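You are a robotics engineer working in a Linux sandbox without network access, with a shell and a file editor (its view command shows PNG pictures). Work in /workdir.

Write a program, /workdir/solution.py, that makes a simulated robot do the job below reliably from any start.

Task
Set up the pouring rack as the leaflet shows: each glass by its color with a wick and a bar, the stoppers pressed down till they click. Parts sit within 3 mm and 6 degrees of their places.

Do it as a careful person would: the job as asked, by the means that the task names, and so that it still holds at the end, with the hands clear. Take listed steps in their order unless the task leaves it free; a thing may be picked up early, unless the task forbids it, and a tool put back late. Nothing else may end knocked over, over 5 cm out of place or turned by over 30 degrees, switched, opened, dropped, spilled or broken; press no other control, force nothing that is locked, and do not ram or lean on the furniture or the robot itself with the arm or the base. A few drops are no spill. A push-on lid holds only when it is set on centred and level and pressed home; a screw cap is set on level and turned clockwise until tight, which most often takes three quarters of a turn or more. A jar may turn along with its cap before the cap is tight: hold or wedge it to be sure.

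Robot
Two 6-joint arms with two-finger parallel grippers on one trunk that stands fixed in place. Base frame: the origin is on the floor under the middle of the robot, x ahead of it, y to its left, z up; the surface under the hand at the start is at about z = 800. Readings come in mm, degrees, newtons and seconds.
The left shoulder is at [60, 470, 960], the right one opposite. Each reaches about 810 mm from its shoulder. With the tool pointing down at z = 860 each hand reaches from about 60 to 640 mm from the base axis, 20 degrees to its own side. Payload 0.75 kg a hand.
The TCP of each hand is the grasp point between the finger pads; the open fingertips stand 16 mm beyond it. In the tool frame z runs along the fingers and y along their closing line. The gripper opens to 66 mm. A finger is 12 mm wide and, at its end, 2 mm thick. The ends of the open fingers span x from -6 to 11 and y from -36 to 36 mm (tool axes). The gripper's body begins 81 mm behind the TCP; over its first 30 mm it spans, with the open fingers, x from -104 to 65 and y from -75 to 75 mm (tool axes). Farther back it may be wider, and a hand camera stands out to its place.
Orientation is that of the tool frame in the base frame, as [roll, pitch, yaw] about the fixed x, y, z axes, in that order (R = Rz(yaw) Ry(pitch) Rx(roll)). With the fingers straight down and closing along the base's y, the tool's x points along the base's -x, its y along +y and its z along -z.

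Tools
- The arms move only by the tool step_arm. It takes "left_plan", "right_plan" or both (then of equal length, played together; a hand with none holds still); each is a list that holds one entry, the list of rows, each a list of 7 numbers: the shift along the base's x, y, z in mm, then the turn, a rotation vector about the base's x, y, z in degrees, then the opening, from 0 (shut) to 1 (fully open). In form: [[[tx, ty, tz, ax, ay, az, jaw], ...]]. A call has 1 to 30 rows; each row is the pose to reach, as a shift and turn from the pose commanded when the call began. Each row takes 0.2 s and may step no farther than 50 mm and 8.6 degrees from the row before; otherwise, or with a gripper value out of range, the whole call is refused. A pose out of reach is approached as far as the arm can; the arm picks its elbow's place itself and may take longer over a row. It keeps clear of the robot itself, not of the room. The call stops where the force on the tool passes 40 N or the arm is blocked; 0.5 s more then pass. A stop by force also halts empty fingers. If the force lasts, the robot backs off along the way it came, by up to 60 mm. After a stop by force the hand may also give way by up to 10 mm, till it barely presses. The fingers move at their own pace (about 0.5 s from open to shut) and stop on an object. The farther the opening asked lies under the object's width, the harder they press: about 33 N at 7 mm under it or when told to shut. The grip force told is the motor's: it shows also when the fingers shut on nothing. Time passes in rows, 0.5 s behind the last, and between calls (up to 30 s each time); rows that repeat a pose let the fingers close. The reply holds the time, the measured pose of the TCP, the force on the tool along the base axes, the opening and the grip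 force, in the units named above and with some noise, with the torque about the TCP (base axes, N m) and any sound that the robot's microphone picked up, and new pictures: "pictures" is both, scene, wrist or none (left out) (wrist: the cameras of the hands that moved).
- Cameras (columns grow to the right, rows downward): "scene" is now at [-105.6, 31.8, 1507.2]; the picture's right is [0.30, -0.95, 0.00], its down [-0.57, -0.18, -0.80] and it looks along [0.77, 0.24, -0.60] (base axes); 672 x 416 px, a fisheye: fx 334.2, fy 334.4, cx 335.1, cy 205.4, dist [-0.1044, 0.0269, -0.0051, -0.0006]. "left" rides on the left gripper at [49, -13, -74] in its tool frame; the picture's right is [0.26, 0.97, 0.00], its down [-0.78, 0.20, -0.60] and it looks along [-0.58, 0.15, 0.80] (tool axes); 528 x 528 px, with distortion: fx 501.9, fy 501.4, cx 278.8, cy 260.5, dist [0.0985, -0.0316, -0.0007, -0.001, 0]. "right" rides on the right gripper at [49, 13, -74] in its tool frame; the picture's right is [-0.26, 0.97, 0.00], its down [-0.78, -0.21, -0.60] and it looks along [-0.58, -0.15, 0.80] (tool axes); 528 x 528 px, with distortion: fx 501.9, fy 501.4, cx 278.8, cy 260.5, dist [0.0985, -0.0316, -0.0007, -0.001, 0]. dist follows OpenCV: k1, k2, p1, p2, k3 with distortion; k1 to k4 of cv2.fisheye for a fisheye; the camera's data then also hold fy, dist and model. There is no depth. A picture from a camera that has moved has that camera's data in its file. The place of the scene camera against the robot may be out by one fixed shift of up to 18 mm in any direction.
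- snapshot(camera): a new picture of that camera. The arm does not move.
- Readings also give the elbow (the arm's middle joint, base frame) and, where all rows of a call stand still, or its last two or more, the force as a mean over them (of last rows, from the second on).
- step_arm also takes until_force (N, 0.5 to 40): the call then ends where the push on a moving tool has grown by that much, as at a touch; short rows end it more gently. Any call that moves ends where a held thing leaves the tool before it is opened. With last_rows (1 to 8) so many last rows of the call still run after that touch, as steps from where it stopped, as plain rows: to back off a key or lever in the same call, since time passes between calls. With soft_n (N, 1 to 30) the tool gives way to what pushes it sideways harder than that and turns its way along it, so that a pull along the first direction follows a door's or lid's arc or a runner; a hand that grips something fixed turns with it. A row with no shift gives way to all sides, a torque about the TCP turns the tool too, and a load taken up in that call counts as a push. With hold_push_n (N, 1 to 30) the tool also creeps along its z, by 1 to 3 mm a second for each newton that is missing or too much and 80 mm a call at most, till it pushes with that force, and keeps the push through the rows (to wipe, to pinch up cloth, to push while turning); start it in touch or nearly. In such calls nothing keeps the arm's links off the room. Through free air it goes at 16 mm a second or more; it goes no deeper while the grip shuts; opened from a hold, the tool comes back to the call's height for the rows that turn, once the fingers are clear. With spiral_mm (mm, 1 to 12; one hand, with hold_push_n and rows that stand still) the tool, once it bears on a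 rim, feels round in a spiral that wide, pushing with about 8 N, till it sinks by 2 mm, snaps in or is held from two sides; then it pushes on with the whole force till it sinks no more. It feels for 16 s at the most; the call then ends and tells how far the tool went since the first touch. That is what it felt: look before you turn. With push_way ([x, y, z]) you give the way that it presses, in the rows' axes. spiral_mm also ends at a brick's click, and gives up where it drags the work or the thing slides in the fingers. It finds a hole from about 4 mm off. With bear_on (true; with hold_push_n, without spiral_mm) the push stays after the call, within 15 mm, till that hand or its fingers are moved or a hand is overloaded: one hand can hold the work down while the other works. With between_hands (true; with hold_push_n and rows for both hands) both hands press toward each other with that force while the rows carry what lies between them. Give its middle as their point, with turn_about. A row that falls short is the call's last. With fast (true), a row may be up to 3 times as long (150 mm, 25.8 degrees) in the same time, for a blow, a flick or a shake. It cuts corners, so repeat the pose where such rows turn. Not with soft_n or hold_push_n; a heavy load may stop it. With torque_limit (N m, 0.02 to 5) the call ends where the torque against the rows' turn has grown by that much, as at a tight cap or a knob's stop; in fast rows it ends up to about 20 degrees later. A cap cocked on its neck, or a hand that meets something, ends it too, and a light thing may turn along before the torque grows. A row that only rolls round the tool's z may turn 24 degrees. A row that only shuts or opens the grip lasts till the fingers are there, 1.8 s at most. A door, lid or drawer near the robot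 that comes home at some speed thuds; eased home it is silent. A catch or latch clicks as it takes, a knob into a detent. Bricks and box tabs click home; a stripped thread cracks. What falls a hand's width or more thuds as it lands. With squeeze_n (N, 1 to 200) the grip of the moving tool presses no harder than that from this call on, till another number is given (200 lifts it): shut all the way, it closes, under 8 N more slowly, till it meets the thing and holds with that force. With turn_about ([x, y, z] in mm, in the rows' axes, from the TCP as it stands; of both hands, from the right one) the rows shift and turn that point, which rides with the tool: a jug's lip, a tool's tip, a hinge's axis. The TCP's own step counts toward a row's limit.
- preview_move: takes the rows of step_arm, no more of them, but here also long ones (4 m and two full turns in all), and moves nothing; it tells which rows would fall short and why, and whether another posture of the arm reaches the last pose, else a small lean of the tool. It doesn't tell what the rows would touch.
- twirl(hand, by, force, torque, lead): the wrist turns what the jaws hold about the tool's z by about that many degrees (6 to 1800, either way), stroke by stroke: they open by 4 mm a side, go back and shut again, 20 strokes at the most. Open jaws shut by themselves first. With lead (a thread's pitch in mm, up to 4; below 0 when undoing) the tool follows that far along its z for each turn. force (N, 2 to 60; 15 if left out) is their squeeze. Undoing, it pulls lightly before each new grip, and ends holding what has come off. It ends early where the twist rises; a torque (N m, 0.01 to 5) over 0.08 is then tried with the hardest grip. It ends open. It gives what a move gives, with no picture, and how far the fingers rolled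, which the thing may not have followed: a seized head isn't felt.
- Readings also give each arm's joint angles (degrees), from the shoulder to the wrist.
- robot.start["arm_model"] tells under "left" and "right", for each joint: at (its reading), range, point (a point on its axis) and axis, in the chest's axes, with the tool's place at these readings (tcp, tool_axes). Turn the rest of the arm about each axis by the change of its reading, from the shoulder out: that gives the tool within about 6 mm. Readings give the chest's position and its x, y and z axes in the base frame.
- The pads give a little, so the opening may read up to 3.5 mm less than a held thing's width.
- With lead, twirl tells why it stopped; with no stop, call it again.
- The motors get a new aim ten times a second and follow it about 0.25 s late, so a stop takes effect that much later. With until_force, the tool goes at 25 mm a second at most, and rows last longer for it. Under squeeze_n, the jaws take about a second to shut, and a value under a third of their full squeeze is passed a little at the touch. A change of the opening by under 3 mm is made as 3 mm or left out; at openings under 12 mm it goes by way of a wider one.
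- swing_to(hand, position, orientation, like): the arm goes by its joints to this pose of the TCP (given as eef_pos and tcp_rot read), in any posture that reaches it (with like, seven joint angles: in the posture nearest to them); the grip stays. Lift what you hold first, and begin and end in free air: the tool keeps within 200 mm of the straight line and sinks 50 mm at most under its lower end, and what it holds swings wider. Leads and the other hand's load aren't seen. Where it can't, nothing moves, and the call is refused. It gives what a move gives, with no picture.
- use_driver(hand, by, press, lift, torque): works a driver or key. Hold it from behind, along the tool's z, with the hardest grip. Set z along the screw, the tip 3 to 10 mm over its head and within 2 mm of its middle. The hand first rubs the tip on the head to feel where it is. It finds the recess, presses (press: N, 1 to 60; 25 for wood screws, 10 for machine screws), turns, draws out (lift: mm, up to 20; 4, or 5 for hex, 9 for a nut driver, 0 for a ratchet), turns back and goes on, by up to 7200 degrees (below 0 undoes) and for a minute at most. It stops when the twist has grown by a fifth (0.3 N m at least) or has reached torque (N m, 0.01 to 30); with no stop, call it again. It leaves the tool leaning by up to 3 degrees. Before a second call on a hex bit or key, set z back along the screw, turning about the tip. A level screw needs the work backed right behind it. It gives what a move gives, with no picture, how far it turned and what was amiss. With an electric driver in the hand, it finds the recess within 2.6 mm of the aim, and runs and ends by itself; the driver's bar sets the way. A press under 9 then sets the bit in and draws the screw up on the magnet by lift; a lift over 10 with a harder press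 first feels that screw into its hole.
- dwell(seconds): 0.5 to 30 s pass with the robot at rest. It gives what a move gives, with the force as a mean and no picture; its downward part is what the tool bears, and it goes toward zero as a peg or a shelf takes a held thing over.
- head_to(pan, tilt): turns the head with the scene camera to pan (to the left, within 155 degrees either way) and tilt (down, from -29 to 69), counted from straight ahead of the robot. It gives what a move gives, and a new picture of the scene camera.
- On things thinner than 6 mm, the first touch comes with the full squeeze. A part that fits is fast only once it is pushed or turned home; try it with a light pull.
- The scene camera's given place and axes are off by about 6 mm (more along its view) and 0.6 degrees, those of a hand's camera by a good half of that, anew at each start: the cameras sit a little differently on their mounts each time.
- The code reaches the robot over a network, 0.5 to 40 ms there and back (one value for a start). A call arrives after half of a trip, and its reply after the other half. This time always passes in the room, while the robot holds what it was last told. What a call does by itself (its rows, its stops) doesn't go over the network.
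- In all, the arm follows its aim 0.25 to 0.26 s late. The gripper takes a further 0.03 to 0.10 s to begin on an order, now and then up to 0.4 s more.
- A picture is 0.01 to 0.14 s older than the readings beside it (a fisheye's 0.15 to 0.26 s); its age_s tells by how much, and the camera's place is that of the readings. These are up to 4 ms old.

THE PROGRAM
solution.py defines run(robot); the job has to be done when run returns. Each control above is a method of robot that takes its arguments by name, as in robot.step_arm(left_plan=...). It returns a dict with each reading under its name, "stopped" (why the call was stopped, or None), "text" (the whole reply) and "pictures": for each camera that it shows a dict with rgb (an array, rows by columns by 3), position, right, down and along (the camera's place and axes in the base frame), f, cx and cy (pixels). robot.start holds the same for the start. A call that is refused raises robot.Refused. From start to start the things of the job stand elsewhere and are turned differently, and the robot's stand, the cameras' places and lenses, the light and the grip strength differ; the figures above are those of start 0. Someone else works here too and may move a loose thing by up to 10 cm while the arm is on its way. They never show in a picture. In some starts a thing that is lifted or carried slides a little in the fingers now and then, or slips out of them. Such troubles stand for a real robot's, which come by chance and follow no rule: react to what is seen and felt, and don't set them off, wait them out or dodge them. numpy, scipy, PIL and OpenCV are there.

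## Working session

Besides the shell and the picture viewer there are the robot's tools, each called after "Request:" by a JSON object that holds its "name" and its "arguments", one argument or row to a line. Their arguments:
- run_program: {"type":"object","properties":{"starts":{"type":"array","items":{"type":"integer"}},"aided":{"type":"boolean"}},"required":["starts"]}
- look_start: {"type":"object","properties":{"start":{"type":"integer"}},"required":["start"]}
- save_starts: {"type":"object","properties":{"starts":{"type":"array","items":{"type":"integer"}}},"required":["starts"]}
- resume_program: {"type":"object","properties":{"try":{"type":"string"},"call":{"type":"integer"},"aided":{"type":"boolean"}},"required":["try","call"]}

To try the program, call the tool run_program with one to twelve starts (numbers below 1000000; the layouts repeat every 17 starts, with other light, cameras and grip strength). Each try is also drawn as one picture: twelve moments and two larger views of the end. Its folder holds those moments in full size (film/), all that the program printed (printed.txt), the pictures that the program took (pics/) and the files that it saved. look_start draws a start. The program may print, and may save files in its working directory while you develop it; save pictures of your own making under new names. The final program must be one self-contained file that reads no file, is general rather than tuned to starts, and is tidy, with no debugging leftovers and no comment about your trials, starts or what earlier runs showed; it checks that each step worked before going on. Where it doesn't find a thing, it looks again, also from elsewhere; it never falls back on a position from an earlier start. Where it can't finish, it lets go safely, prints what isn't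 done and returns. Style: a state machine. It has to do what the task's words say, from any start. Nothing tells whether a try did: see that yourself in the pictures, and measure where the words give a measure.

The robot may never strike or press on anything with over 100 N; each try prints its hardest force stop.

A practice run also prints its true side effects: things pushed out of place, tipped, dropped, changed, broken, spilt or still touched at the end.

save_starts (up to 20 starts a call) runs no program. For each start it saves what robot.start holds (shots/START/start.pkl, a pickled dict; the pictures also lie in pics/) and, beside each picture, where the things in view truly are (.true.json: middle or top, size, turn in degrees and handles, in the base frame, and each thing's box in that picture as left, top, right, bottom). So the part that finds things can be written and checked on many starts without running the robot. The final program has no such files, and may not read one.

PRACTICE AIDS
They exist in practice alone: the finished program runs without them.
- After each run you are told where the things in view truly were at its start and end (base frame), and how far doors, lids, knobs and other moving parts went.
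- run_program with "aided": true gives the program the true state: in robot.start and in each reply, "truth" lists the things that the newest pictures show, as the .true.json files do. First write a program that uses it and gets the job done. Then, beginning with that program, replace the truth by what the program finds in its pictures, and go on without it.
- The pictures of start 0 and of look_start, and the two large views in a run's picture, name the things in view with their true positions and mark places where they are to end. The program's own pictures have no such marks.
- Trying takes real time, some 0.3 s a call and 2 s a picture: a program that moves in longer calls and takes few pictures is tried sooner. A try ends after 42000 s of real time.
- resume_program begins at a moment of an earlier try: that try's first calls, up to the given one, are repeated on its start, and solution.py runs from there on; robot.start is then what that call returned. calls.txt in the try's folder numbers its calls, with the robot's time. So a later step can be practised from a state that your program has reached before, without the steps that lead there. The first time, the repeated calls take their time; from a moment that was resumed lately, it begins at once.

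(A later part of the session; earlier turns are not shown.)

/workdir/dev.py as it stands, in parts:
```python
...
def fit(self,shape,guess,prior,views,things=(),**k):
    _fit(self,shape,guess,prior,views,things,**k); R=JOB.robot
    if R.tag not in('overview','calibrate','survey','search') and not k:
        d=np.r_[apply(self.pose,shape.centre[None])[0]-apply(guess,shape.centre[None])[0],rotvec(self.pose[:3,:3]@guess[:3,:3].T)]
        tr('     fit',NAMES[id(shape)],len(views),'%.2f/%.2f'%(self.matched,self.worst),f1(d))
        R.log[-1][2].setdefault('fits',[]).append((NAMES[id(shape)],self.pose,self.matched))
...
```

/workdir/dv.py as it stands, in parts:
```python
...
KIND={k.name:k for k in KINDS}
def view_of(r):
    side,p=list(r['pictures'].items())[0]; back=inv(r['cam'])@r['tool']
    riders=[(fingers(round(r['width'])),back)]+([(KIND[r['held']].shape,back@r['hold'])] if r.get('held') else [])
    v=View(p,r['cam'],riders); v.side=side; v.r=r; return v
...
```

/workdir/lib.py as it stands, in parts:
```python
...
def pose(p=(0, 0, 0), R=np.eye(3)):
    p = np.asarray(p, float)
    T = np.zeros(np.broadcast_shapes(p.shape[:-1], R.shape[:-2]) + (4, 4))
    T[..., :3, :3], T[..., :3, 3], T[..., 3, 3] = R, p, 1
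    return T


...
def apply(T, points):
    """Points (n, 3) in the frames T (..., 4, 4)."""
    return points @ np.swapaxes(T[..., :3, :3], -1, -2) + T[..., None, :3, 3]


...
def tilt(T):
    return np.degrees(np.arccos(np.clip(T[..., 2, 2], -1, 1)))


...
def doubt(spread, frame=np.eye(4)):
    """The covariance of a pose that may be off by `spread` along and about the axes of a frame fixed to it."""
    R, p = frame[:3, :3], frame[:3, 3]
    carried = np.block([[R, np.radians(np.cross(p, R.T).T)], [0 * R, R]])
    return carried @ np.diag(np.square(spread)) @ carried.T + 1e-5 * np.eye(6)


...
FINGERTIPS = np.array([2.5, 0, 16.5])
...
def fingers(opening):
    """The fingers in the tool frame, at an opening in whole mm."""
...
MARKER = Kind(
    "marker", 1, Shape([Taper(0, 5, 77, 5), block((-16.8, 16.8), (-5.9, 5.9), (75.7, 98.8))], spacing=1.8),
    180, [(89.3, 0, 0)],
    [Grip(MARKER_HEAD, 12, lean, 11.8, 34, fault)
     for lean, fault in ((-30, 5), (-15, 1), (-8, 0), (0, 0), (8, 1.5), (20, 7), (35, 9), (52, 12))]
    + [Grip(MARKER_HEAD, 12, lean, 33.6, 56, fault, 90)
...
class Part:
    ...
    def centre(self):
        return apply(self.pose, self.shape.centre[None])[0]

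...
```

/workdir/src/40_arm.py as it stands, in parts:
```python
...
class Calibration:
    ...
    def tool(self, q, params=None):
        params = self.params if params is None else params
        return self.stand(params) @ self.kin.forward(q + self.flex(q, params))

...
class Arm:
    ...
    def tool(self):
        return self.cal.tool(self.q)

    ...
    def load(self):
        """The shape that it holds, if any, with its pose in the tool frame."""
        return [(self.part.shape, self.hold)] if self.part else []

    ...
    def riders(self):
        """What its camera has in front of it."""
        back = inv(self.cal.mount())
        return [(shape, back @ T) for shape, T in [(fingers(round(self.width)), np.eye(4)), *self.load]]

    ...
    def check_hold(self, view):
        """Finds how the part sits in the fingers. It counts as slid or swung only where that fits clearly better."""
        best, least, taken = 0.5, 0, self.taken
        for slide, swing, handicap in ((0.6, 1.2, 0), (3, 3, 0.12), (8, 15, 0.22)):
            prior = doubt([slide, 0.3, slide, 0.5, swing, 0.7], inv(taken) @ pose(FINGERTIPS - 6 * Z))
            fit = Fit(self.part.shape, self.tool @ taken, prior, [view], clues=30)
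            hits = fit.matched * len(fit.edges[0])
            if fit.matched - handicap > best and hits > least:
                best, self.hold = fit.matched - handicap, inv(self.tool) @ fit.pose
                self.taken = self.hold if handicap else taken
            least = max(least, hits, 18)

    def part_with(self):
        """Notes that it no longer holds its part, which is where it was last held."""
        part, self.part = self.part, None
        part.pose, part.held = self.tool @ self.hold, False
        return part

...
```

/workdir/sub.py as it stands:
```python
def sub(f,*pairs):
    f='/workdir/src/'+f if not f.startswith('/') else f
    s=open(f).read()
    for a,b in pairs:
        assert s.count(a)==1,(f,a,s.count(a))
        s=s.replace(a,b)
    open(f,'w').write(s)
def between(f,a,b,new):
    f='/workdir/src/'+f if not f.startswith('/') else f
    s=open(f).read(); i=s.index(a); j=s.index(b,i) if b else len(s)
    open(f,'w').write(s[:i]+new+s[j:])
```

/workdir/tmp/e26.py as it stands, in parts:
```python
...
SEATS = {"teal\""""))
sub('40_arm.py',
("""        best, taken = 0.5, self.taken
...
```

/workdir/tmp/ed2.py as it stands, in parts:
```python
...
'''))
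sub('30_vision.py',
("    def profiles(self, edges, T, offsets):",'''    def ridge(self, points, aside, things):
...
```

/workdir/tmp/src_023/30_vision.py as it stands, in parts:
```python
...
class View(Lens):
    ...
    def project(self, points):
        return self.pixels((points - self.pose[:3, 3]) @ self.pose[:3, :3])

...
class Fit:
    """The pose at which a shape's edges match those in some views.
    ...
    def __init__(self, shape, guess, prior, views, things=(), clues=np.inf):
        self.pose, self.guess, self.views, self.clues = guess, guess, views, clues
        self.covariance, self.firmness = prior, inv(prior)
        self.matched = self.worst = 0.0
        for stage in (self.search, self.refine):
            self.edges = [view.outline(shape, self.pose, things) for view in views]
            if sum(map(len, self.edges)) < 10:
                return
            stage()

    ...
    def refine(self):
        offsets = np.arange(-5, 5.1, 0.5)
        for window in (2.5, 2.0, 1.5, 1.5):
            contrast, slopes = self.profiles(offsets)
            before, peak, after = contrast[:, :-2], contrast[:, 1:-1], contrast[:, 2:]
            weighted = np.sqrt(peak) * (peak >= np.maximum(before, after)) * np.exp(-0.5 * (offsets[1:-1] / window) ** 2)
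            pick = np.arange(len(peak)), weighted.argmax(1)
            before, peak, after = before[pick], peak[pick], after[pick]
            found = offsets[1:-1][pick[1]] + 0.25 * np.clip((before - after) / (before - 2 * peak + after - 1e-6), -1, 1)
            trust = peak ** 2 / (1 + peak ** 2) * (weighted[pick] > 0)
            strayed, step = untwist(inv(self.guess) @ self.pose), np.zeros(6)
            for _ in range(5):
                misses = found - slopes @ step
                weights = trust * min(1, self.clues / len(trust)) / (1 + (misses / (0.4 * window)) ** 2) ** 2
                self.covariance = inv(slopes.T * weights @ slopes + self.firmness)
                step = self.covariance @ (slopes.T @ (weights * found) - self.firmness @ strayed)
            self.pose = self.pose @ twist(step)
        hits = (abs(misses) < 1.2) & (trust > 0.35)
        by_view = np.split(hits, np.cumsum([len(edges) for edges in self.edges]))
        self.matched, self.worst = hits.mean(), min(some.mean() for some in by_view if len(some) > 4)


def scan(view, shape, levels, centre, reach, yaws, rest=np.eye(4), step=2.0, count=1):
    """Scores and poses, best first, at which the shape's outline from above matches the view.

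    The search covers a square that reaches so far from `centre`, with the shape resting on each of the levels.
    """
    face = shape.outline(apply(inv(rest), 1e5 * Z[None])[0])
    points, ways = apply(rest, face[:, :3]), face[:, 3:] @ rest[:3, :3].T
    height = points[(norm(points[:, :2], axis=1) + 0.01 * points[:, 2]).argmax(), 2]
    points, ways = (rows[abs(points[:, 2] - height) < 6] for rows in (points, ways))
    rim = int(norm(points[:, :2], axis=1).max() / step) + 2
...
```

View /workdir/tmp/a.png

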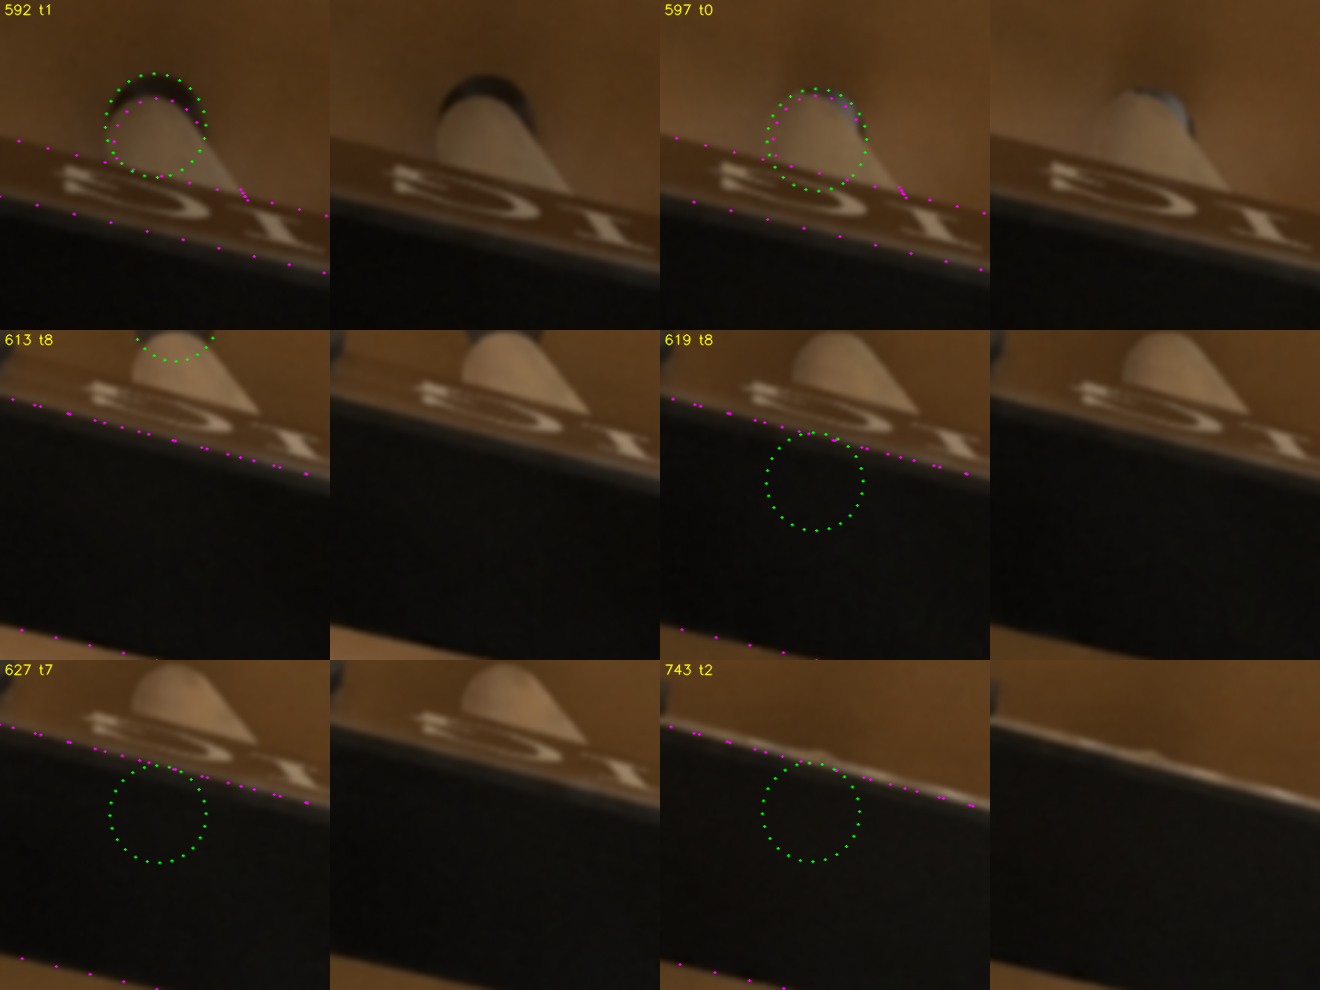

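```bash
cd /workdir; python3 - <<'E'
from sub import *
sub('30_vision.py',
("""        self.matched, self.worst = hits.mean(), min(some.mean() for some in by_view if len(some) > 4)
""","""        self.matched, self.worst = hits.mean(), min(some.mean() for some in by_view if len(some) > 4)
        self.found = [edges[some] for edges, some in zip(self.edges, by_view)]

    def explained(self):
        \"\"\"How many pixels of the views lie at the edges that were found, each counted once.\"\"\"
        total = 0
        for view, edges in zip(self.views, self.found):
            ends = edges[:, None, :3] + self.shape.spacing * edges[:, None, 3:] * [[-0.5], [0.5]]
            mask = np.zeros(view.size[::-1], np.uint8)
            total += cv2.polylines(mask, list(np.int32(view.project(apply(self.pose, ends)))), False, 1, 3).sum()
        return total
"""),
("""        self.pose, self.guess, self.views, self.clues = guess, guess, views, clues
        self.covariance, self.firmness = prior, inv(prior)
""","""        self.shape, self.pose, self.guess, self.views, self.clues = shape, guess, guess, views, clues
        self.covariance, self.firmness, self.found = prior, inv(prior), []
"""))
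sub('40_arm.py',
("""            hits = fit.matched * len(fit.edges[0])
            if fit.matched - handicap > best and hits > least:
""","""            explained = fit.explained()
            if fit.matched - handicap > best and explained > least:
"""),
("least = max(least, hits, 18)","least = max(least, explained, 300)"))
E
python3 build.py rec.py dev.py exp_marker.py; cd tmp; export OMP_NUM_THREADS=1 OPENBLAS_NUM_THREADS=1; cat > h1.py <<'E'
"""h1.py KIND RUNS: the three hold hypotheses at each look, against the true tilt"""
from st import *
from multiprocessing import Pool
def one(run):
    L=load(run); out=[]; taken=None
    for i,(n,kw,r,t) in enumerate(L):
        if 'cam' not in r or r.get('held')!=sys.argv[1]: continue
        v=view_of(r); v.riders=v.riders[:1]; kind=KIND[r['held']]; tool=r['tool']
        if t=='pick': taken=r['hold']; continue
        c=apply(tool@r['hold'],kind.shape.centre[None])[0]
        xs=[x for x in r.get('truth',[]) if x['name'].endswith(kind.name) and norm(np.array(x['centre'])-c)<35]
        if not xs: continue
        x=min(xs,key=lambda x:norm(np.array(x['centre'])-c)); row=[]
        best,least,t0,hold=0.5,0,taken,taken; ch=-1
        for k,(slide, swing, handicap) in enumerate(((0.6, 1.2, 0), (3, 3, 0.12), (8, 15, 0.22))):
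            prior = doubt([slide, 0.3, slide, 0.5, swing, 0.7], inv(t0) @ pose(FINGERTIPS - 6 * Z))
            f=Fit(kind.shape,tool@t0,prior,[v],clues=30); e=f.explained(); row.append((f.matched,e,tilt(f.pose)))
            if f.matched-handicap>best and e>least:
                best,hold,ch=f.matched-handicap,inv(tool)@f.pose,k
                taken=hold if handicap else t0
            least=max(least,e,300)
        out.append((run,i,r['width'],x['tilt'],tilt(tool@hold),ch,row))
    return out
if __name__=='__main__':
    with Pool(2) as P: R=sum(P.map(one,sys.argv[2:]),[])
    pickle.dump(R,open('h1.pkl','wb')); e=np.array([r[4]-r[3] for r in R]); print(len(R),'rms',e.std().round(2),'>2:',(abs(e)>2).sum())
    for r in R:
        if abs(r[4]-r[3])>2 or r[5]!=0: print(r[0][1:],r[1],'w',r[2],'true',r[3],'est %.1f'%r[4],'ch',r[5],*['%.2f/%d/%.1f'%x for x in r[6]])
E
python3 h1.py marker 026_start39 025_start{36,37,39,42,43,44,46,49,50,51,52}
```

```text
184 rms 2.71 >2: 27
26_start39 136 w 32.8 true 3 est 0.6 ch 0 1.00/2263/0.6 1.00/2268/0.6 1.00/2271/0.6
26_start39 152 w 32.8 true 2 est 0.5 ch 1 0.78/1772/0.4 0.96/2091/0.5 0.96/2087/0.5
26_start39 352 w 32.8 true 1 est 1.1 ch 1 0.62/2071/0.9 0.88/3062/1.1 0.98/2090/8.0
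26_start39 497 w 10.8 true 1 est 1.7 ch 1 0.55/1701/0.7 0.67/2328/1.7 0.70/2049/3.2
26_start39 619 w 32.8 true 8 est 0.2 ch 1 0.62/1958/7.6 0.96/2043/0.2 0.96/2048/0.2
26_start39 627 w 32.8 true 7 est 0.5 ch 0 1.00/2057/0.5 1.00/2054/0.5 1.00/2051/0.5
26_start39 635 w 32.8 true 8 est 0.7 ch 0 1.00/2049/0.7 1.00/2049/0.7 1.00/2052/0.7
26_start39 640 w 32.8 true 7 est 0.2 ch 0 1.00/2052/0.2 1.00/2052/0.2 1.00/2052/0.2
26_start39 649 w 32.8 true 7 est 0.7 ch 0 1.00/2036/0.7 1.00/2036/0.7 1.00/2036/0.7
26_start39 657 w 32.8 true 7 est 0.2 ch 0 1.00/2049/0.2 1.00/2055/0.2 1.00/2059/0.2
26_start39 667 w 32.8 true 7 est 0.4 ch 0 1.00/2061/0.4 1.00/2069/0.4 1.00/2069/0.4
26_start39 676 w 32.8 true 7 est 0.7 ch 0 1.00/2055/0.7 1.00/2059/0.6 1.00/2059/0.6
26_start39 684 w 32.8 true 6 est 0.5 ch 0 1.00/2054/0.5 1.00/2065/0.5 1.00/2062/0.5
26_start39 690 w 32.8 true 5 est 0.4 ch 0 1.00/2072/0.4 1.00/2083/0.4 1.00/2083/0.4
26_start39 692 w 32.8 true 5 est 0.1 ch 0 1.00/2073/0.1 1.00/2085/0.2 1.00/2086/0.2
26_start39 694 w 32.8 true 5 est 0.2 ch 0 1.00/2066/0.2 1.00/2074/0.2 1.00/2077/0.2
26_start39 700 w 32.8 true 4 est 0.2 ch 0 1.00/2072/0.2 1.00/2064/0.2 1.00/2072/0.2
26_start39 708 w 32.8 true 4 est 0.5 ch 0 1.00/2059/0.5 1.00/2121/0.4 1.00/2120/0.4
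26_start39 718 w 32.8 true 3 est 0.5 ch 0 1.00/2181/0.5 0.98/2159/0.4 0.98/2156/0.3
26_start39 735 w 32.8 true 1 est 0.3 ch 1 0.75/2043/0.4 0.98/2208/0.3 0.98/2221/0.3
25_start39 863 w 10.8 true 1 est 0.4 ch 1 0.74/1036/0.8 0.96/1298/0.4 0.81/1230/2.8
25_start39 1003 w 32.8 true 1 est 4.1 ch 0 0.96/2689/4.1 0.98/2227/2.7 0.98/2285/2.6
25_start39 1005 w 32.8 true 1 est 3.9 ch 0 0.86/2544/3.9 0.96/2235/2.6 0.97/2223/2.6
25_start39 1023 w 32.8 true 4 est 6.1 ch 0 0.70/2452/6.1 0.95/2232/1.7 0.93/2137/1.7
25_start39 1039 w 31.7 true 19 est 6.6 ch -1 0.43/1201/6.0 0.46/1339/5.3 0.57/982/3.2
25_start39 1041 w 31.7 true 19 est 3.2 ch 2 0.31/984/7.3 0.46/1323/5.9 0.77/1378/3.2
25_start39 1043 w 31.7 true 18 est 4.6 ch 0 0.79/1495/4.6 0.79/1407/4.5 0.81/1472/4.5
25_start39 1045 w 31.7 true 18 est 4.7 ch 0 0.77/1336/4.7 0.81/1433/4.7 0.81/1435/4.7
25_start39 1051 w 31.7 true 18 est 4.7 ch 0 0.77/1341/4.7 0.83/1510/4.6 0.79/1387/4.6
25_start42 800 w 10.9 true 0 est 0.1 ch 1 0.76/2097/0.1 0.93/2701/0.1 0.86/2343/0.4
25_start46 1017 w 32.9 true 2 est 1.6 ch 1 0.78/2450/2.0 0.91/3544/1.6 0.91/3561/1.6
25_start49 874 w 10.7 true 1 est 0.7 ch 1 0.52/1337/0.9 0.65/1486/0.7 0.77/1344/0.3
25_start49 902 w 10.7 true 5 est 2.2 ch 0 0.69/1063/2.2 0.75/1453/2.9 0.89/1828/3.3
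25_start49 904 w 10.7 true 5 est 2.4 ch 1 0.64/906/1.6 0.76/1403/2.4 0.82/1676/2.9
25_start49 920 w 10.7 true 10 est 5.1 ch 2 0.61/1011/2.1 0.52/1366/1.7 0.87/1463/5.1
25_start52 807 w 10.8 true 0 est 0.3 ch 1 0.71/1801/0.4 0.85/2255/0.3 0.85/2273/0.3
```

```bash
cd /workdir; python3 - <<'E'
from sub import *
between('40_arm.py','''    def check_hold(self, view):''','''    def part_with(self):''','''    def check_hold(self, view):
        """Finds how the part sits in the fingers.

        It counts as slid or swung only where that fits clearly better and explains more of the picture.
        A swing of the marker can be told only while its head does not hide its foot.
        """
        best, least, taken, shape = 0.5, 0, self.taken, self.part.shape
        for slide, swing, handicap in ((0.6, 1.2, 0), (3, 3, 0.12), (8, 15, 0.22)):
            prior = doubt([slide, 0.3, slide, 0.5, swing, 0.7], inv(taken) @ pose(FINGERTIPS - 6 * Z))
            fit = Fit(shape, self.tool @ taken, prior, [view], clues=30)
            if handicap and self.part.kind is MARKER and not any((edges[:, 2] < 20).any() for edges in fit.found):
                continue
            if fit.matched - handicap > best and fit.explained() > least:
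                best, self.hold = fit.matched - handicap, inv(self.tool) @ fit.pose
                self.taken = self.hold if handicap else taken
            least = max(least, fit.explained(), 300)

''')
E
python3 build.py rec.py dev.py exp_marker.py
```

```text
(no output)
```

Request:
{"name": "run_program", "arguments": {
  "starts": [36,49,42,51],
  "aided": true
}}

```text
start 36: the program ran to its end; ended at 1189 s after 867 calls; force stops 0; side effects: none; picture: runs/027_start36/film.png
truly, at the start (base frame, mm): pouring rack middle [367.0, 32.0, 814.0], turned -89.0 degrees; pink votive glass middle [430.0, 205.0, 841.0], turned -84.0 degrees; votive wick middle [310.0, 427.0, 857.0], turned -84.0 degrees; wick bar middle [386.0, -128.0, 814.0], turned -1.0 degrees; teal votive glass middle [432.0, 478.0, 841.0], turned -38.0 degrees; votive wick middle [318.0, 350.0, 857.0], turned -84.0 degrees; wick bar middle [435.0, -223.0, 814.0], turned -83.0 degrees; yellow votive glass middle [421.0, 283.0, 841.0], turned -84.0 degrees; votive wick middle [327.0, 272.0, 857.0], turned -84.0 degrees; wick bar middle [395.0, -306.0, 814.0], turned -7.0 degrees; purple votive glass middle [442.0, 366.0, 841.0], turned 30.0 degrees; votive wick middle [335.0, 195.0, 857.0], turned -84.0 degrees; wick bar middle [420.0, -384.0, 814.0], turned 8.0 degrees; scent marker middle [373.0, -248.0, 857.0], turned 37.0 degrees; wick stopper middle [324.0, -206.0, 815.0], turned 18.0 degrees; bar board middle [370.0, -289.0, 810.0], turned -86.0 degrees
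truly, at the end (base frame, mm): pouring rack middle [367.0, 32.0, 814.0], turned -89.0 degrees; pink votive glass middle [430.0, 205.0, 841.0], turned -84.0 degrees; votive wick middle [310.0, 427.0, 857.0], turned -84.0 degrees; wick bar middle [386.0, -128.0, 814.0], turned -1.0 degrees; teal votive glass middle [432.0, 478.0, 841.0], turned -38.0 degrees; votive wick middle [318.0, 350.0, 857.0], turned -84.0 degrees; wick bar middle [435.0, -223.0, 814.0], turned -83.0 degrees; yellow votive glass middle [421.0, 283.0, 841.0], turned -84.0 degrees; votive wick middle [327.0, 272.0, 857.0], turned -84.0 degrees; wick bar middle [395.0, -306.0, 814.0], turned -7.0 degrees; purple votive glass middle [442.0, 366.0, 841.0], turned 30.0 degrees; votive wick middle [335.0, 195.0, 857.0], turned -84.0 degrees; wick bar middle [420.0, -384.0, 814.0], turned 8.0 degrees; scent marker middle [367.0, 32.0, 866.0], turned 90.0 degrees; wick stopper middle [324.0, -206.0, 815.0], turned 18.0 degrees; wick stopper middle [275.0, -246.0, 815.0], turned -119.0 degrees
The rack is set up.
calls 868 cpu 59 MB 196

start 49: the program ran to its end; ended at 1314 s after 996 calls; force stops 0; side effects: none; picture: runs/027_start49/film.png
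truly, at the start (base frame, mm): pouring rack middle [430.0, -30.0, 814.0], turned -90.0 degrees; pink votive glass middle [492.0, 130.0, 841.0], turned -155.0 degrees; votive wick middle [362.0, 388.0, 857.0], turned -90.0 degrees; wick bar middle [482.0, -170.0, 811.0], turned 144.0 degrees; teal votive glass middle [457.0, 389.0, 841.0], turned -90.0 degrees; votive wick middle [362.0, 310.0, 857.0], turned -90.0 degrees; wick bar middle [475.0, -255.0, 814.0], turned 0.0 degrees; yellow votive glass middle [509.0, 239.0, 841.0], turned 6.0 degrees; votive wick middle [363.0, 232.0, 857.0], turned -90.0 degrees; wick bar middle [509.0, -323.0, 814.0], turned -149.0 degrees; purple votive glass middle [431.0, 263.0, 841.0], turned 2.0 degrees; votive wick middle [363.0, 154.0, 857.0], turned -90.0 degrees; wick bar middle [475.0, -375.0, 814.0], turned 0.0 degrees; scent marker middle [409.0, -182.0, 857.0], turned -37.0 degrees; wick stopper middle [402.0, -230.0, 815.0], turned -67.0 degrees; wick stopper middle [317.0, -333.0, 807.0], turned -90.0 degrees
truly, at the end (base frame, mm): pouring rack middle [430.0, -30.0, 814.0], turned -90.0 degrees; pink votive glass middle [492.0, 130.0, 841.0], turned -155.0 degrees; votive wick middle [362.0, 388.0, 857.0], turned -90.0 degrees; wick bar middle [482.0, -170.0, 811.0], turned 144.0 degrees; teal votive glass middle [457.0, 389.0, 841.0], turned -90.0 degrees; votive wick middle [362.0, 310.0, 857.0], turned -90.0 degrees; wick bar middle [475.0, -255.0, 814.0], turned 0.0 degrees; yellow votive glass middle [509.0, 239.0, 841.0], turned 6.0 degrees; votive wick middle [363.0, 232.0, 857.0], turned -90.0 degrees; wick bar middle [509.0, -323.0, 814.0], turned -149.0 degrees; purple votive glass middle [431.0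, 263.0, 841.0], turned 2.0 degrees; votive wick middle [363.0, 154.0, 857.0], turned -90.0 degrees; wick bar middle [475.0, -375.0, 814.0], turned 0.0 degrees; scent marker middle [430.0, -29.0, 866.0], turned 90.0 degrees; wick stopper middle [317.0, -333.0, 807.0], turned -90.0 degrees; wick stopper middle [398.0, -385.0, 815.0], turned 145.0 degrees
probe: the marker does not come over its place
verify: the marker is off by 6.0 mm and 6.1 degrees
The rack is set up.
calls 997 cpu 60 MB 195

start 42: the program ran to its end; ended at 1365 s after 1048 calls; force stops 0; side effects: none; picture: runs/027_start42/film.png
truly, at the start (base frame, mm): pouring rack middle [393.0, -27.0, 814.0], turned -88.0 degrees; pink votive glass middle [430.0, 122.0, 841.0], turned -93.0 degrees; votive wick middle [323.0, 381.0, 857.0], turned -94.0 degrees; wick bar middle [430.0, -183.0, 814.0], turned -52.0 degrees; teal votive glass middle [412.0, 431.0, 838.0], turned -149.0 degrees; votive wick middle [318.0, 303.0, 857.0], turned -94.0 degrees; wick bar middle [408.0, -255.0, 814.0], turned 3.0 degrees; yellow votive glass middle [386.0, 230.0, 841.0], turned -93.0 degrees; votive wick middle [313.0, 226.0, 857.0], turned -94.0 degrees; wick bar middle [411.0, -315.0, 814.0], turned 3.0 degrees; purple votive glass middle [413.0, 297.0, 841.0], turned -94.0 degrees; votive wick middle [308.0, 148.0, 857.0], turned -94.0 degrees; wick bar middle [414.0, -375.0, 814.0], turned 3.0 degrees; scent marker middle [460.0, -420.0, 857.0], turned 55.0 degrees; wick stopper middle [341.0, -178.0, 815.0], turned -90.0 degrees; wick stopper middle [335.0, -326.0, 815.0], turned -43.0 degrees
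truly, at the end (base frame, mm): pouring rack middle [393.0, -27.0, 814.0], turned -88.0 degrees; pink votive glass middle [430.0, 122.0, 841.0], turned -93.0 degrees; votive wick middle [323.0, 381.0, 857.0], turned -94.0 degrees; wick bar middle [430.0, -183.0, 814.0], turned -52.0 degrees; teal votive glass middle [412.0, 431.0, 838.0], turned -149.0 degrees; votive wick middle [318.0, 303.0, 857.0], turned -94.0 degrees; wick bar middle [408.0, -255.0, 814.0], turned 3.0 degrees; yellow votive glass middle [386.0, 230.0, 841.0], turned -93.0 degrees; votive wick middle [313.0, 226.0, 857.0], turned -94.0 degrees; wick bar middle [411.0, -315.0, 814.0], turned 3.0 degrees; purple votive glass middle [413.0, 297.0, 841.0], turned -94.0 degrees; votive wick middle [308.0, 148.0, 857.0], turned -94.0 degrees; wick bar middle [414.0, -375.0, 814.0], turned 3.0 degrees; scent marker middle [394.0, -27.0, 866.0], turned 93.0 degrees; wick stopper middle [335.0, -326.0, 815.0], turned -43.0 degrees; wick stopper middle [279.0, -399.0, 815.0], turned 29.0 degrees
probe: the marker does not come over its place
The rack is set up.
calls 1049 cpu 67 MB 197

start 51: the program ran to its end; ended at 1410 s after 1065 calls; force stops 0; side effects: none; picture: runs/027_start51/film.png
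truly, at the start (base frame, mm): pouring rack middle [412.0, 20.0, 814.0], turned -94.0 degrees; pink votive glass middle [501.0, 218.0, 841.0], turned -75.0 degrees; wick bar middle [448.0, -131.0, 811.0], turned -94.0 degrees; teal votive glass middle [503.0, 462.0, 841.0], turned 114.0 degrees; votive wick middle [372.0, 366.0, 857.0], turned -89.0 degrees; wick bar middle [475.0, -205.0, 814.0], turned 0.0 degrees; yellow votive glass middle [468.0, 289.0, 841.0], turned -89.0 degrees; votive wick middle [373.0, 288.0, 857.0], turned -89.0 degrees; wick bar middle [530.0, -283.0, 814.0], turned -95.0 degrees; purple votive glass middle [501.0, 365.0, 841.0], turned -116.0 degrees; votive wick middle [374.0, 210.0, 857.0], turned -89.0 degrees; wick bar middle [489.0, -362.0, 814.0], turned -18.0 degrees; scent marker middle [411.0, -228.0, 857.0], turned 51.0 degrees; wick stopper middle [394.0, -164.0, 815.0], turned 47.0 degrees; wick stopper middle [362.0, -270.0, 815.0], turned -132.0 degrees; wick stopper middle [316.0, -324.0, 807.0], turned -59.0 degrees
truly, at the end (base frame, mm): pouring rack middle [412.0, 20.0, 814.0], turned -94.0 degrees; pink votive glass middle [501.0, 218.0, 841.0], turned -75.0 degrees; votive wick middle [371.0, 444.0, 857.0], turned -89.0 degrees; wick bar middle [448.0, -130.0, 811.0], turned -94.0 degrees; teal votive glass middle [503.0, 462.0, 841.0], turned 114.0 degrees; votive wick middle [372.0, 366.0, 857.0], turned -89.0 degrees; wick bar middle [475.0, -205.0, 814.0], turned 0.0 degrees; yellow votive glass middle [468.0, 289.0, 841.0], turned -89.0 degrees; votive wick middle [373.0, 288.0, 857.0], turned -89.0 degrees; wick bar middle [530.0, -283.0, 814.0], turned -95.0 degrees; purple votive glass middle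 [501.0, 365.0, 841.0], turned -116.0 degrees; votive wick middle [374.0, 210.0, 857.0], turned -89.0 degrees; wick bar middle [489.0, -362.0, 814.0], turned -18.0 degrees; scent marker middle [412.0, 21.0, 866.0], turned -94.0 degrees; wick stopper middle [362.0, -270.0, 815.0], turned -131.0 degrees; wick stopper middle [316.0, -324.0, 807.0], turned -59.0 degrees
probe: the marker does not go into its hole
The rack is set up.
calls 1066 cpu 61 MB 193
```

```bash
cd /workdir; grep -h "^EXP\|^TROUBLE" runs/027_start*/trace.txt | head -120; ls runs | tail; wc -l src/*
```

```text
EXP 0 how 0 r w34 12 looks 1 pecks 1 top [0.4 0.6 0.1] F -2.5 | [0 0 1] t1 | [0 0 1] t1 | [ 0 -2  1] t1 | [ 0 -1  1] t1
EXP 1 how 1 l w34 19 looks 8 pecks 4 top [-0.4 0.5 0.3] F 0.9 | [ 0 -1  1] t0 | [ 1 -2  1] t1 | [-1 -1  1] t2 | [ 0 -1  1] t0
EXP 2 how 2 l w34 0 looks 2 pecks 2 top [0.6 0.4 0.0] F -0.1 | [ 0 -1  1] t1 | [ 0 -1  1] t0 | [ 0 -1  1] t1 | [ 0 -1  1] t0
EXP 3 how 0 l w34 -8 looks 2 pecks 1 top [0.6 -0.4 0.0] F -0.1 | [-1  0  1] t0 | [-1  0  1] t0 | [-1  0  1] t1 | [-1  0  1] t1
EXP 4 how 1 l w34 0 looks 1 pecks 1 top [-0.2 -0.4 -0.1] F -2.1 | [0 0 1] t0 | [0 0 1] t0 | [1 0 1] t0 | [1 0 1] t0
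EXP 5 how 2 l w34 -8 looks 2 pecks 2 top [-0.5 0.6 0.6] F 1.5 | [0 0 1] t0 | [0 0 1] t1 | [0 0 1] t0 | [0 0 1] t0
EXP 6 how 0 l w34 12 looks 2 pecks 1 top [0.4 0.1 0.5] F 1.2 | [0 0 1] t1 | [0 0 1] t1 | [1 1 1] t1 | [0 0 1] t0
EXP 7 how 1 l w34 0 looks 1 pecks 1 top [0.2 -0.3 0.5] F 2.0 | [0 0 1] t1 | [0 0 1] t0 | [0 0 1] t1 | [0 0 1] t0
EXP 8 how 2 l w34 0 looks 4 pecks 4 top [0.9 -0.4 0.2] F 1.0 | [0 0 1] t1 | [0 1 1] t1 | [1 1 1] t1 | [0 0 1] t1
EXP 9 how 0 l w12 0 looks 2 pecks 1 top [0.5 0.4 0.2] F 0.1 | [ 0 -1  1] t1 | [ 0 -1  1] t1 | [ 0 -1  1] t0 | [ 0 -1  1] t0
EXP 10 how 1 l w34 -8 looks 1 pecks 1 top [-0.3 -0.4 0.0] F -0.7 | [0 0 1] t1 | [-1  0  1] t0 | [-1  0  1] t0 | [-1  0  1] t0
EXP 11 how 2 l w12 0 looks 3 pecks 2 top [-0.1 0.2 -1.6] F 0.9 | [ 0 -1  2] t0 | [0 0 1] t1 | [ 0 -1  0] t0 | [ 0 -1  0] t0
EXP 12 how 0 l w34 12 looks 1 pecks 1 top [0.6 0.8 -0.1] F 0.3 | [ 0 -1  1] t1 | [ 0 -1  1] t1 | [ 0 -1  1] t1 | [ 0 -1  1] t0
EXP 13 how 1 l w12 -8 looks 2 pecks 1 top [-0.6 0.0 -1.1] F 0.1 | [0 0 4] t0 | [0 0 1] t0 | [0 0 1] t1 | [0 0 1] t1
EXP 14 how 2 l w34 -8 looks 2 pecks 1 top [0.6 -1.0 0.9] F -1.1 | [-1  0  1] t1 | [-1  0  1] t1 | [-1  0  1] t1 | [0 0 1] t1
EXP 15 how 0 l w12 -8 looks 1 pecks 1 top [-0.5 -0.2 1.2] F -0.1 | [0 1 2] t1 | [0 1 2] t1 | [0 0 1] t1 | [0 0 1] t0
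EXP 0 how 0 r w34 12 looks 4 pecks 1 top [-0.3 -0.4 -0.1] F 0.8 | [1 0 1] t0 | [1 0 1] t0 | [1 0 1] t0 | [1 0 1] t0
EXP 1 how 1 r w34 19 looks 2 pecks 1 top [-0.5 -0.4 0.3] F 0.1 | [1 0 0] t0 | [1 0 1] t0 | [1 0 1] t0 | [1 0 1] t0
EXP 2 how 2 r w34 -8 looks 2 pecks 1 top [-0.6 0.2 0.1] F -0.2 | [0 0 1] t1 | [0 0 1] t0 | [0 0 1] t0 | [0 0 1] t0
EXP 3 how 0 r w34 19 looks 1 pecks 1 top [-0.2 -0.1 -0.3] F 0.6 | [1 0 1] t0 | [1 0 1] t0 | [1 0 1] t0 | [1 0 1] t0
EXP 4 how 1 r w34 12 looks 2 pecks 2 top [-0.2 -0.3 0.2] F 0.7 | [1 0 1] t1 | [1 0 1] t1 | [1 1 1] t1 | [1 0 1] t0
EXP 5 how 2 r w12 -8 looks 7 pecks 2 top [0.1 0.5 0.3] F -2.2 | [ 0 -1  1] t0 | [ 0 -1  1] t0 | [ 0 -1  1] t1 | [ 0 -1  1] t0
EXP 6 how 0 r w34 19 looks 1 pecks 1 top [0.2 0.0 -0.8] F 1.7 | [ 0 -1  1] t0 | [ 0 -1  1] t0 | [1 0 0] t0 | [1 0 1] t0
EXP 7 how 1 r w34 12 looks 3 pecks 2 top [-0.3 -0.8 -0.2] F 0.8 | [1 0 1] t0 | [1 0 1] t0 | [1 0 0] t0 | [1 1 1] t1
EXP 8 how 2 r w34 0 looks 1 pecks 1 top [0.4 0.3 -0.6] F 0.8 | [ 0 -1  1] t0 | [ 0 -1  1] t0 | [ 0 -1  1] t0 | [ 0 -1  1] t0
TROUBLE probe 640 the marker does not come over its place
EXP 9 how 0 r w12 -8 looks 17 pecks 7 top [-0.2 0.2 -1.1] F -0.0 | [1 0 2] t0 | [1 0 2] t0 | [1 0 1] t1 | [ 1 -1  1] t1
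EXP 10 how 1 r w12 -8 looks 8 pecks 3 top [-0.2 0.1 0.9] F 1.5 | [ 1 -1  1] t0 | [ 1 -1  1] t0 | [1 0 0] t0 | [ 1 -1  1] t0
EXP 11 how 2 r w34 -8 looks 5 pecks 1 top [-0.9 0.4 -0.5] F 1.6 | [1 0 2] t1 | [1 0 0] t0 | [ 1 -1  1] t1 | [1 0 1] t0
EXP 12 how 0 r w12 -15 looks 3 pecks 2 top [0.1 -0.4 -0.0] F 0.3 | [1 0 1] t0 | [1 0 1] t0 | [0 0 1] t1 | [1 0 1] t0
EXP 13 how 1 r w34 0 looks 4 pecks 3 top [0.4 -0.2 -1.7] F 0.2 | [1 0 2] t1 | [1 0 1] t0 | [1 0 1] t0 | [1 0 0] t0
EXP 14 how 2 r w34 -8 looks 1 pecks 1 top [0.6 0.2 0.5] F -1.8 | [ 0 -1  1] t0 | [0 0 1] t1 | [0 0 1] t1 | [0 0 1] t1
EXP 15 how 0 r w34 19 looks 1 pecks 1 top [-0.2 -0.2 0.1] F 0.5 | [1 0 1] t0 | [1 0 1] t0 | [1 0 1] t0 | [1 0 1] t1
EXP 0 how 0 r w34 12 looks 1 pecks 1 top [-0.4 -0.7 -0.3] F -1.8 | [1 0 1] t0 | [1 0 1] t0 | [0 1 1] t1 | [0 1 1] t0
EXP 1 how 1 r w34 19 looks 6 pecks 3 top [0.5 -0.5 0.1] F 0.2 | [0 1 1] t0 | [0 1 1] t0 | [0 1 1] t0 | [0 1 1] t0
TROUBLE probe 268 the marker does not come over its place
EXP 2 how 2 r w34 -8 looks 6 pecks 2 top [-1.4 -0.7 0.2] F 0.6 | [1 1 1] t1 | [0 0 1] t0 | [0 1 1] t1 | [0 0 1] t0
EXP 3 how 0 r w34 19 looks 1 pecks 1 top [-0.0 -0.8 -0.5] F 0.5 | [0 1 1] t0 | [0 1 1] t0 | [0 0 1] t0 | [0 0 1] t0
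EXP 4 how 1 r w34 12 looks 2 pecks 1 top [-0.8 -0.6 -0.7] F 0.8 | [1 0 1] t0 | [1 1 1] t0 | [0 0 1] t1 | [1 1 1] t0
EXP 5 how 2 r w12 -8 looks 8 pecks 3 top [0.5 0.7 -0.5] F -1.8 | [-1 -1  2] t1 | [ 0 -1  1] t1 | [-1  1  1] t1 | [-1  0  1] t1
EXP 6 how 0 r w34 19 looks 2 pecks 2 top [-0.2 0.4 -0.2] F -0.2 | [0 0 1] t1 | [0 0 1] t1 | [0 0 1] t1 | [0 0 1] t0
EXP 7 how 1 r w34 12 looks 5 pecks 3 top [0.4 -0.2 -1.4] F 0.6 | [0 0 2] t1 | [0 0 1] t0 | [5 2 1] t7 | [5 2 1] t7
TROUBLE verify 571 the marker is off by 6.0 mm and 6.1 degrees
EXP 8 how 2 r w34 19 looks 1 pecks 1 top [-0.4 0.3 0.5] F 0.2 | [0 0 1] t0 | [0 0 1] t0 | [0 0 1] t0 | [0 0 0] t0
EXP 9 how 0 r w12 -8 looks 4 pecks 2 top [-1.3 0.2 -1.3] F -0.0 | [1 0 2] t1 | [1 0 2] t1 | [0 1 1] t1 | [0 0 1] t0
EXP 10 how 1 r w12 -8 looks 4 pecks 1 top [-1.0 -1.4 0.2] F 0.8 | [1 1 1] t1 | [1 1 1] t0 | [1 1 1] t1 | [1 1 1] t1
EXP 11 how 2 r w34 19 looks 1 pecks 1 top [-0.2 -0.5 -1.9] F 0.6 | [0 0 3] t0 | [0 0 1] t0 | [0 0 1] t1 | [0 0 1] t0
EXP 12 how 0 r w12 -15 looks 3 pecks 3 top [0.0 0.3 -0.5] F -0.1 | [ 0 -1  1] t1 | [ 0 -1  1] t1 | [0 0 1] t0 | [-1  0  1] t1
EXP 13 how 1 r w12 8 looks 4 pecks 1 top [0.2 0.1 -0.6] F -0.2 | [0 0 3] t0 | [0 0 2] t1 | [1 0 1] t1 | [1 1 1] t1
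EXP 14 how 2 r w34 -8 looks 2 pecks 2 top [-1.3 0.2 -0.2] F 0.2 | [0 0 2] t0 | [0 0 0] t0 | [0 0 0] t0 | [0 0 0] t0
EXP 15 how 0 r w34 19 looks 6 pecks 4 top [0.0 0.2 -0.4] F 0.6 | [0 0 1] t0 | [0 0 1] t0 | [1 0 1] t1 | [0 1 1] t0
TROUBLE probe 231 the marker does not go into its hole
EXP 0 how 0 r w34 24 looks 25 pecks 15 top [0.7 -0.7 0.8] F 0.5 | [0 0 1] t1 | [0 0 1] t1 | [0 0 1] t1 | [0 0 1] t1
EXP 1 how 1 l w34 19 looks 3 pecks 2 top [-0.7 -0.1 0.4] F 2.0 | [1 0 1] t1 | [0 0 1] t0 | [ 0 -1  1] t0 | [0 0 1] t0
EXP 2 how 2 l w34 19 looks 3 pecks 3 top [-0.1 0.2 -0.5] F 1.1 | [0 0 1] t1 | [-2  0  1] t3 | [-5  1  1] t7 | [-5  1  1] t7
EXP 3 how 0 l w34 12 looks 1 pecks 1 top [0.6 -0.3 -0.7] F 0.0 | [0 1 1] t1 | [0 1 1] t1 | [1 1 1] t0 | [1 1 1] t1
EXP 4 how 1 l w12 -8 looks 1 pecks 1 top [-0.3 0.3 -0.4] F 0.6 | [0 0 2] t1 | [0 0 1] t1 | [ 1 -1  1] t0 | [0 0 1] t1
EXP 5 how 2 l w12 -8 looks 4 pecks 1 top [1.0 0.5 0.5] F 1.2 | [-1  0  2] t0 | [-1  0  1] t0 | [0 1 1] t0 | [0 1 1] t0
EXP 6 how 0 l w34 -8 looks 2 pecks 1 top [0.2 0.2 -0.5] F 0.6 | [0 0 2] t1 | [0 0 2] t1 | [0 0 1] t1 | [1 0 1] t0
EXP 7 how 1 l w34 12 looks 1 pecks 1 top [0.7 0.2 -1.0] F 1.6 | [0 0 2] t1 | [0 0 1] t1 | [2 1 1] t2 | [2 1 1] t2
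EXP 8 how 2 l w34 12 looks 1 pecks 1 top [-1.1 -0.3 0.5] F -0.1 | [0 0 1] t1 | [0 0 1] t1 | [0 0 1] t1 | [0 0 1] t1
EXP 9 how 0 l w34 -8 looks 7 pecks 2 top [0.0 0.4 -1.6] F -1.3 | [ 0 -1  3] t1 | [ 0 -1  3] t1 | [ 0 -1  1] t1 | [1 0 1] t1
EXP 10 how 1 l w34 19 looks 1 pecks 1 top [-0.0 -0.3 0.3] F 1.2 | [0 1 1] t0 | [0 1 1] t0 | [0 1 1] t0 | [0 1 1] t1
EXP 11 how 2 l w34 12 looks 3 pecks 2 top [-0.4 -0.2 -1.4] F 1.0 | [0 0 2] t0 | [1 1 0] t0 | [1 1 0] t0 | [1 1 0] t0
EXP 12 how 0 l w34 19 looks 4 pecks 2 top [-0.1 0.0 -0.1] F 1.0 | [0 0 1] t0 | [0 0 1] t0 | [1 0 1] t1 | [0 0 1] t1
EXP 13 how 1 l w34 -8 looks 1 pecks 1 top [-0.4 -0.2 -0.8] F -1.4 | [0 0 1] t0 | [0 0 3] t0 | [1 0 0] t0 | [1 0 0] t0
EXP 14 how 2 l w34 12 looks 1 pecks 1 top [-0.3 -0.5 -0.3] F 1.3 | [0 1 1] t0 | [0 1 1] t0 | [0 0 1] t0 | [0 1 1] t0
EXP 15 how 0 l w34 12 looks 3 pecks 1 top [0.3 0.0 -0.4] F 0.2 | [0 0 1] t1 | [0 0 1] t1 | [0 1 1] t0 | [0 1 1] t0
025_start46
025_start49
025_start50
025_start51
025_start52
026_start39
027_start36
027_start42
027_start49
027_start51
   18 src/00_head.py
   84 src/10_geometry.py
  123 src/20_shapes.py
  139 src/25_parts.py
  208 src/30_vision.py
  322 src/40_arm.py
  136 src/50_bench.py
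  169 src/55_find.py
  202 src/60_plan.py
  446 src/70_job.py
 1847 total
```

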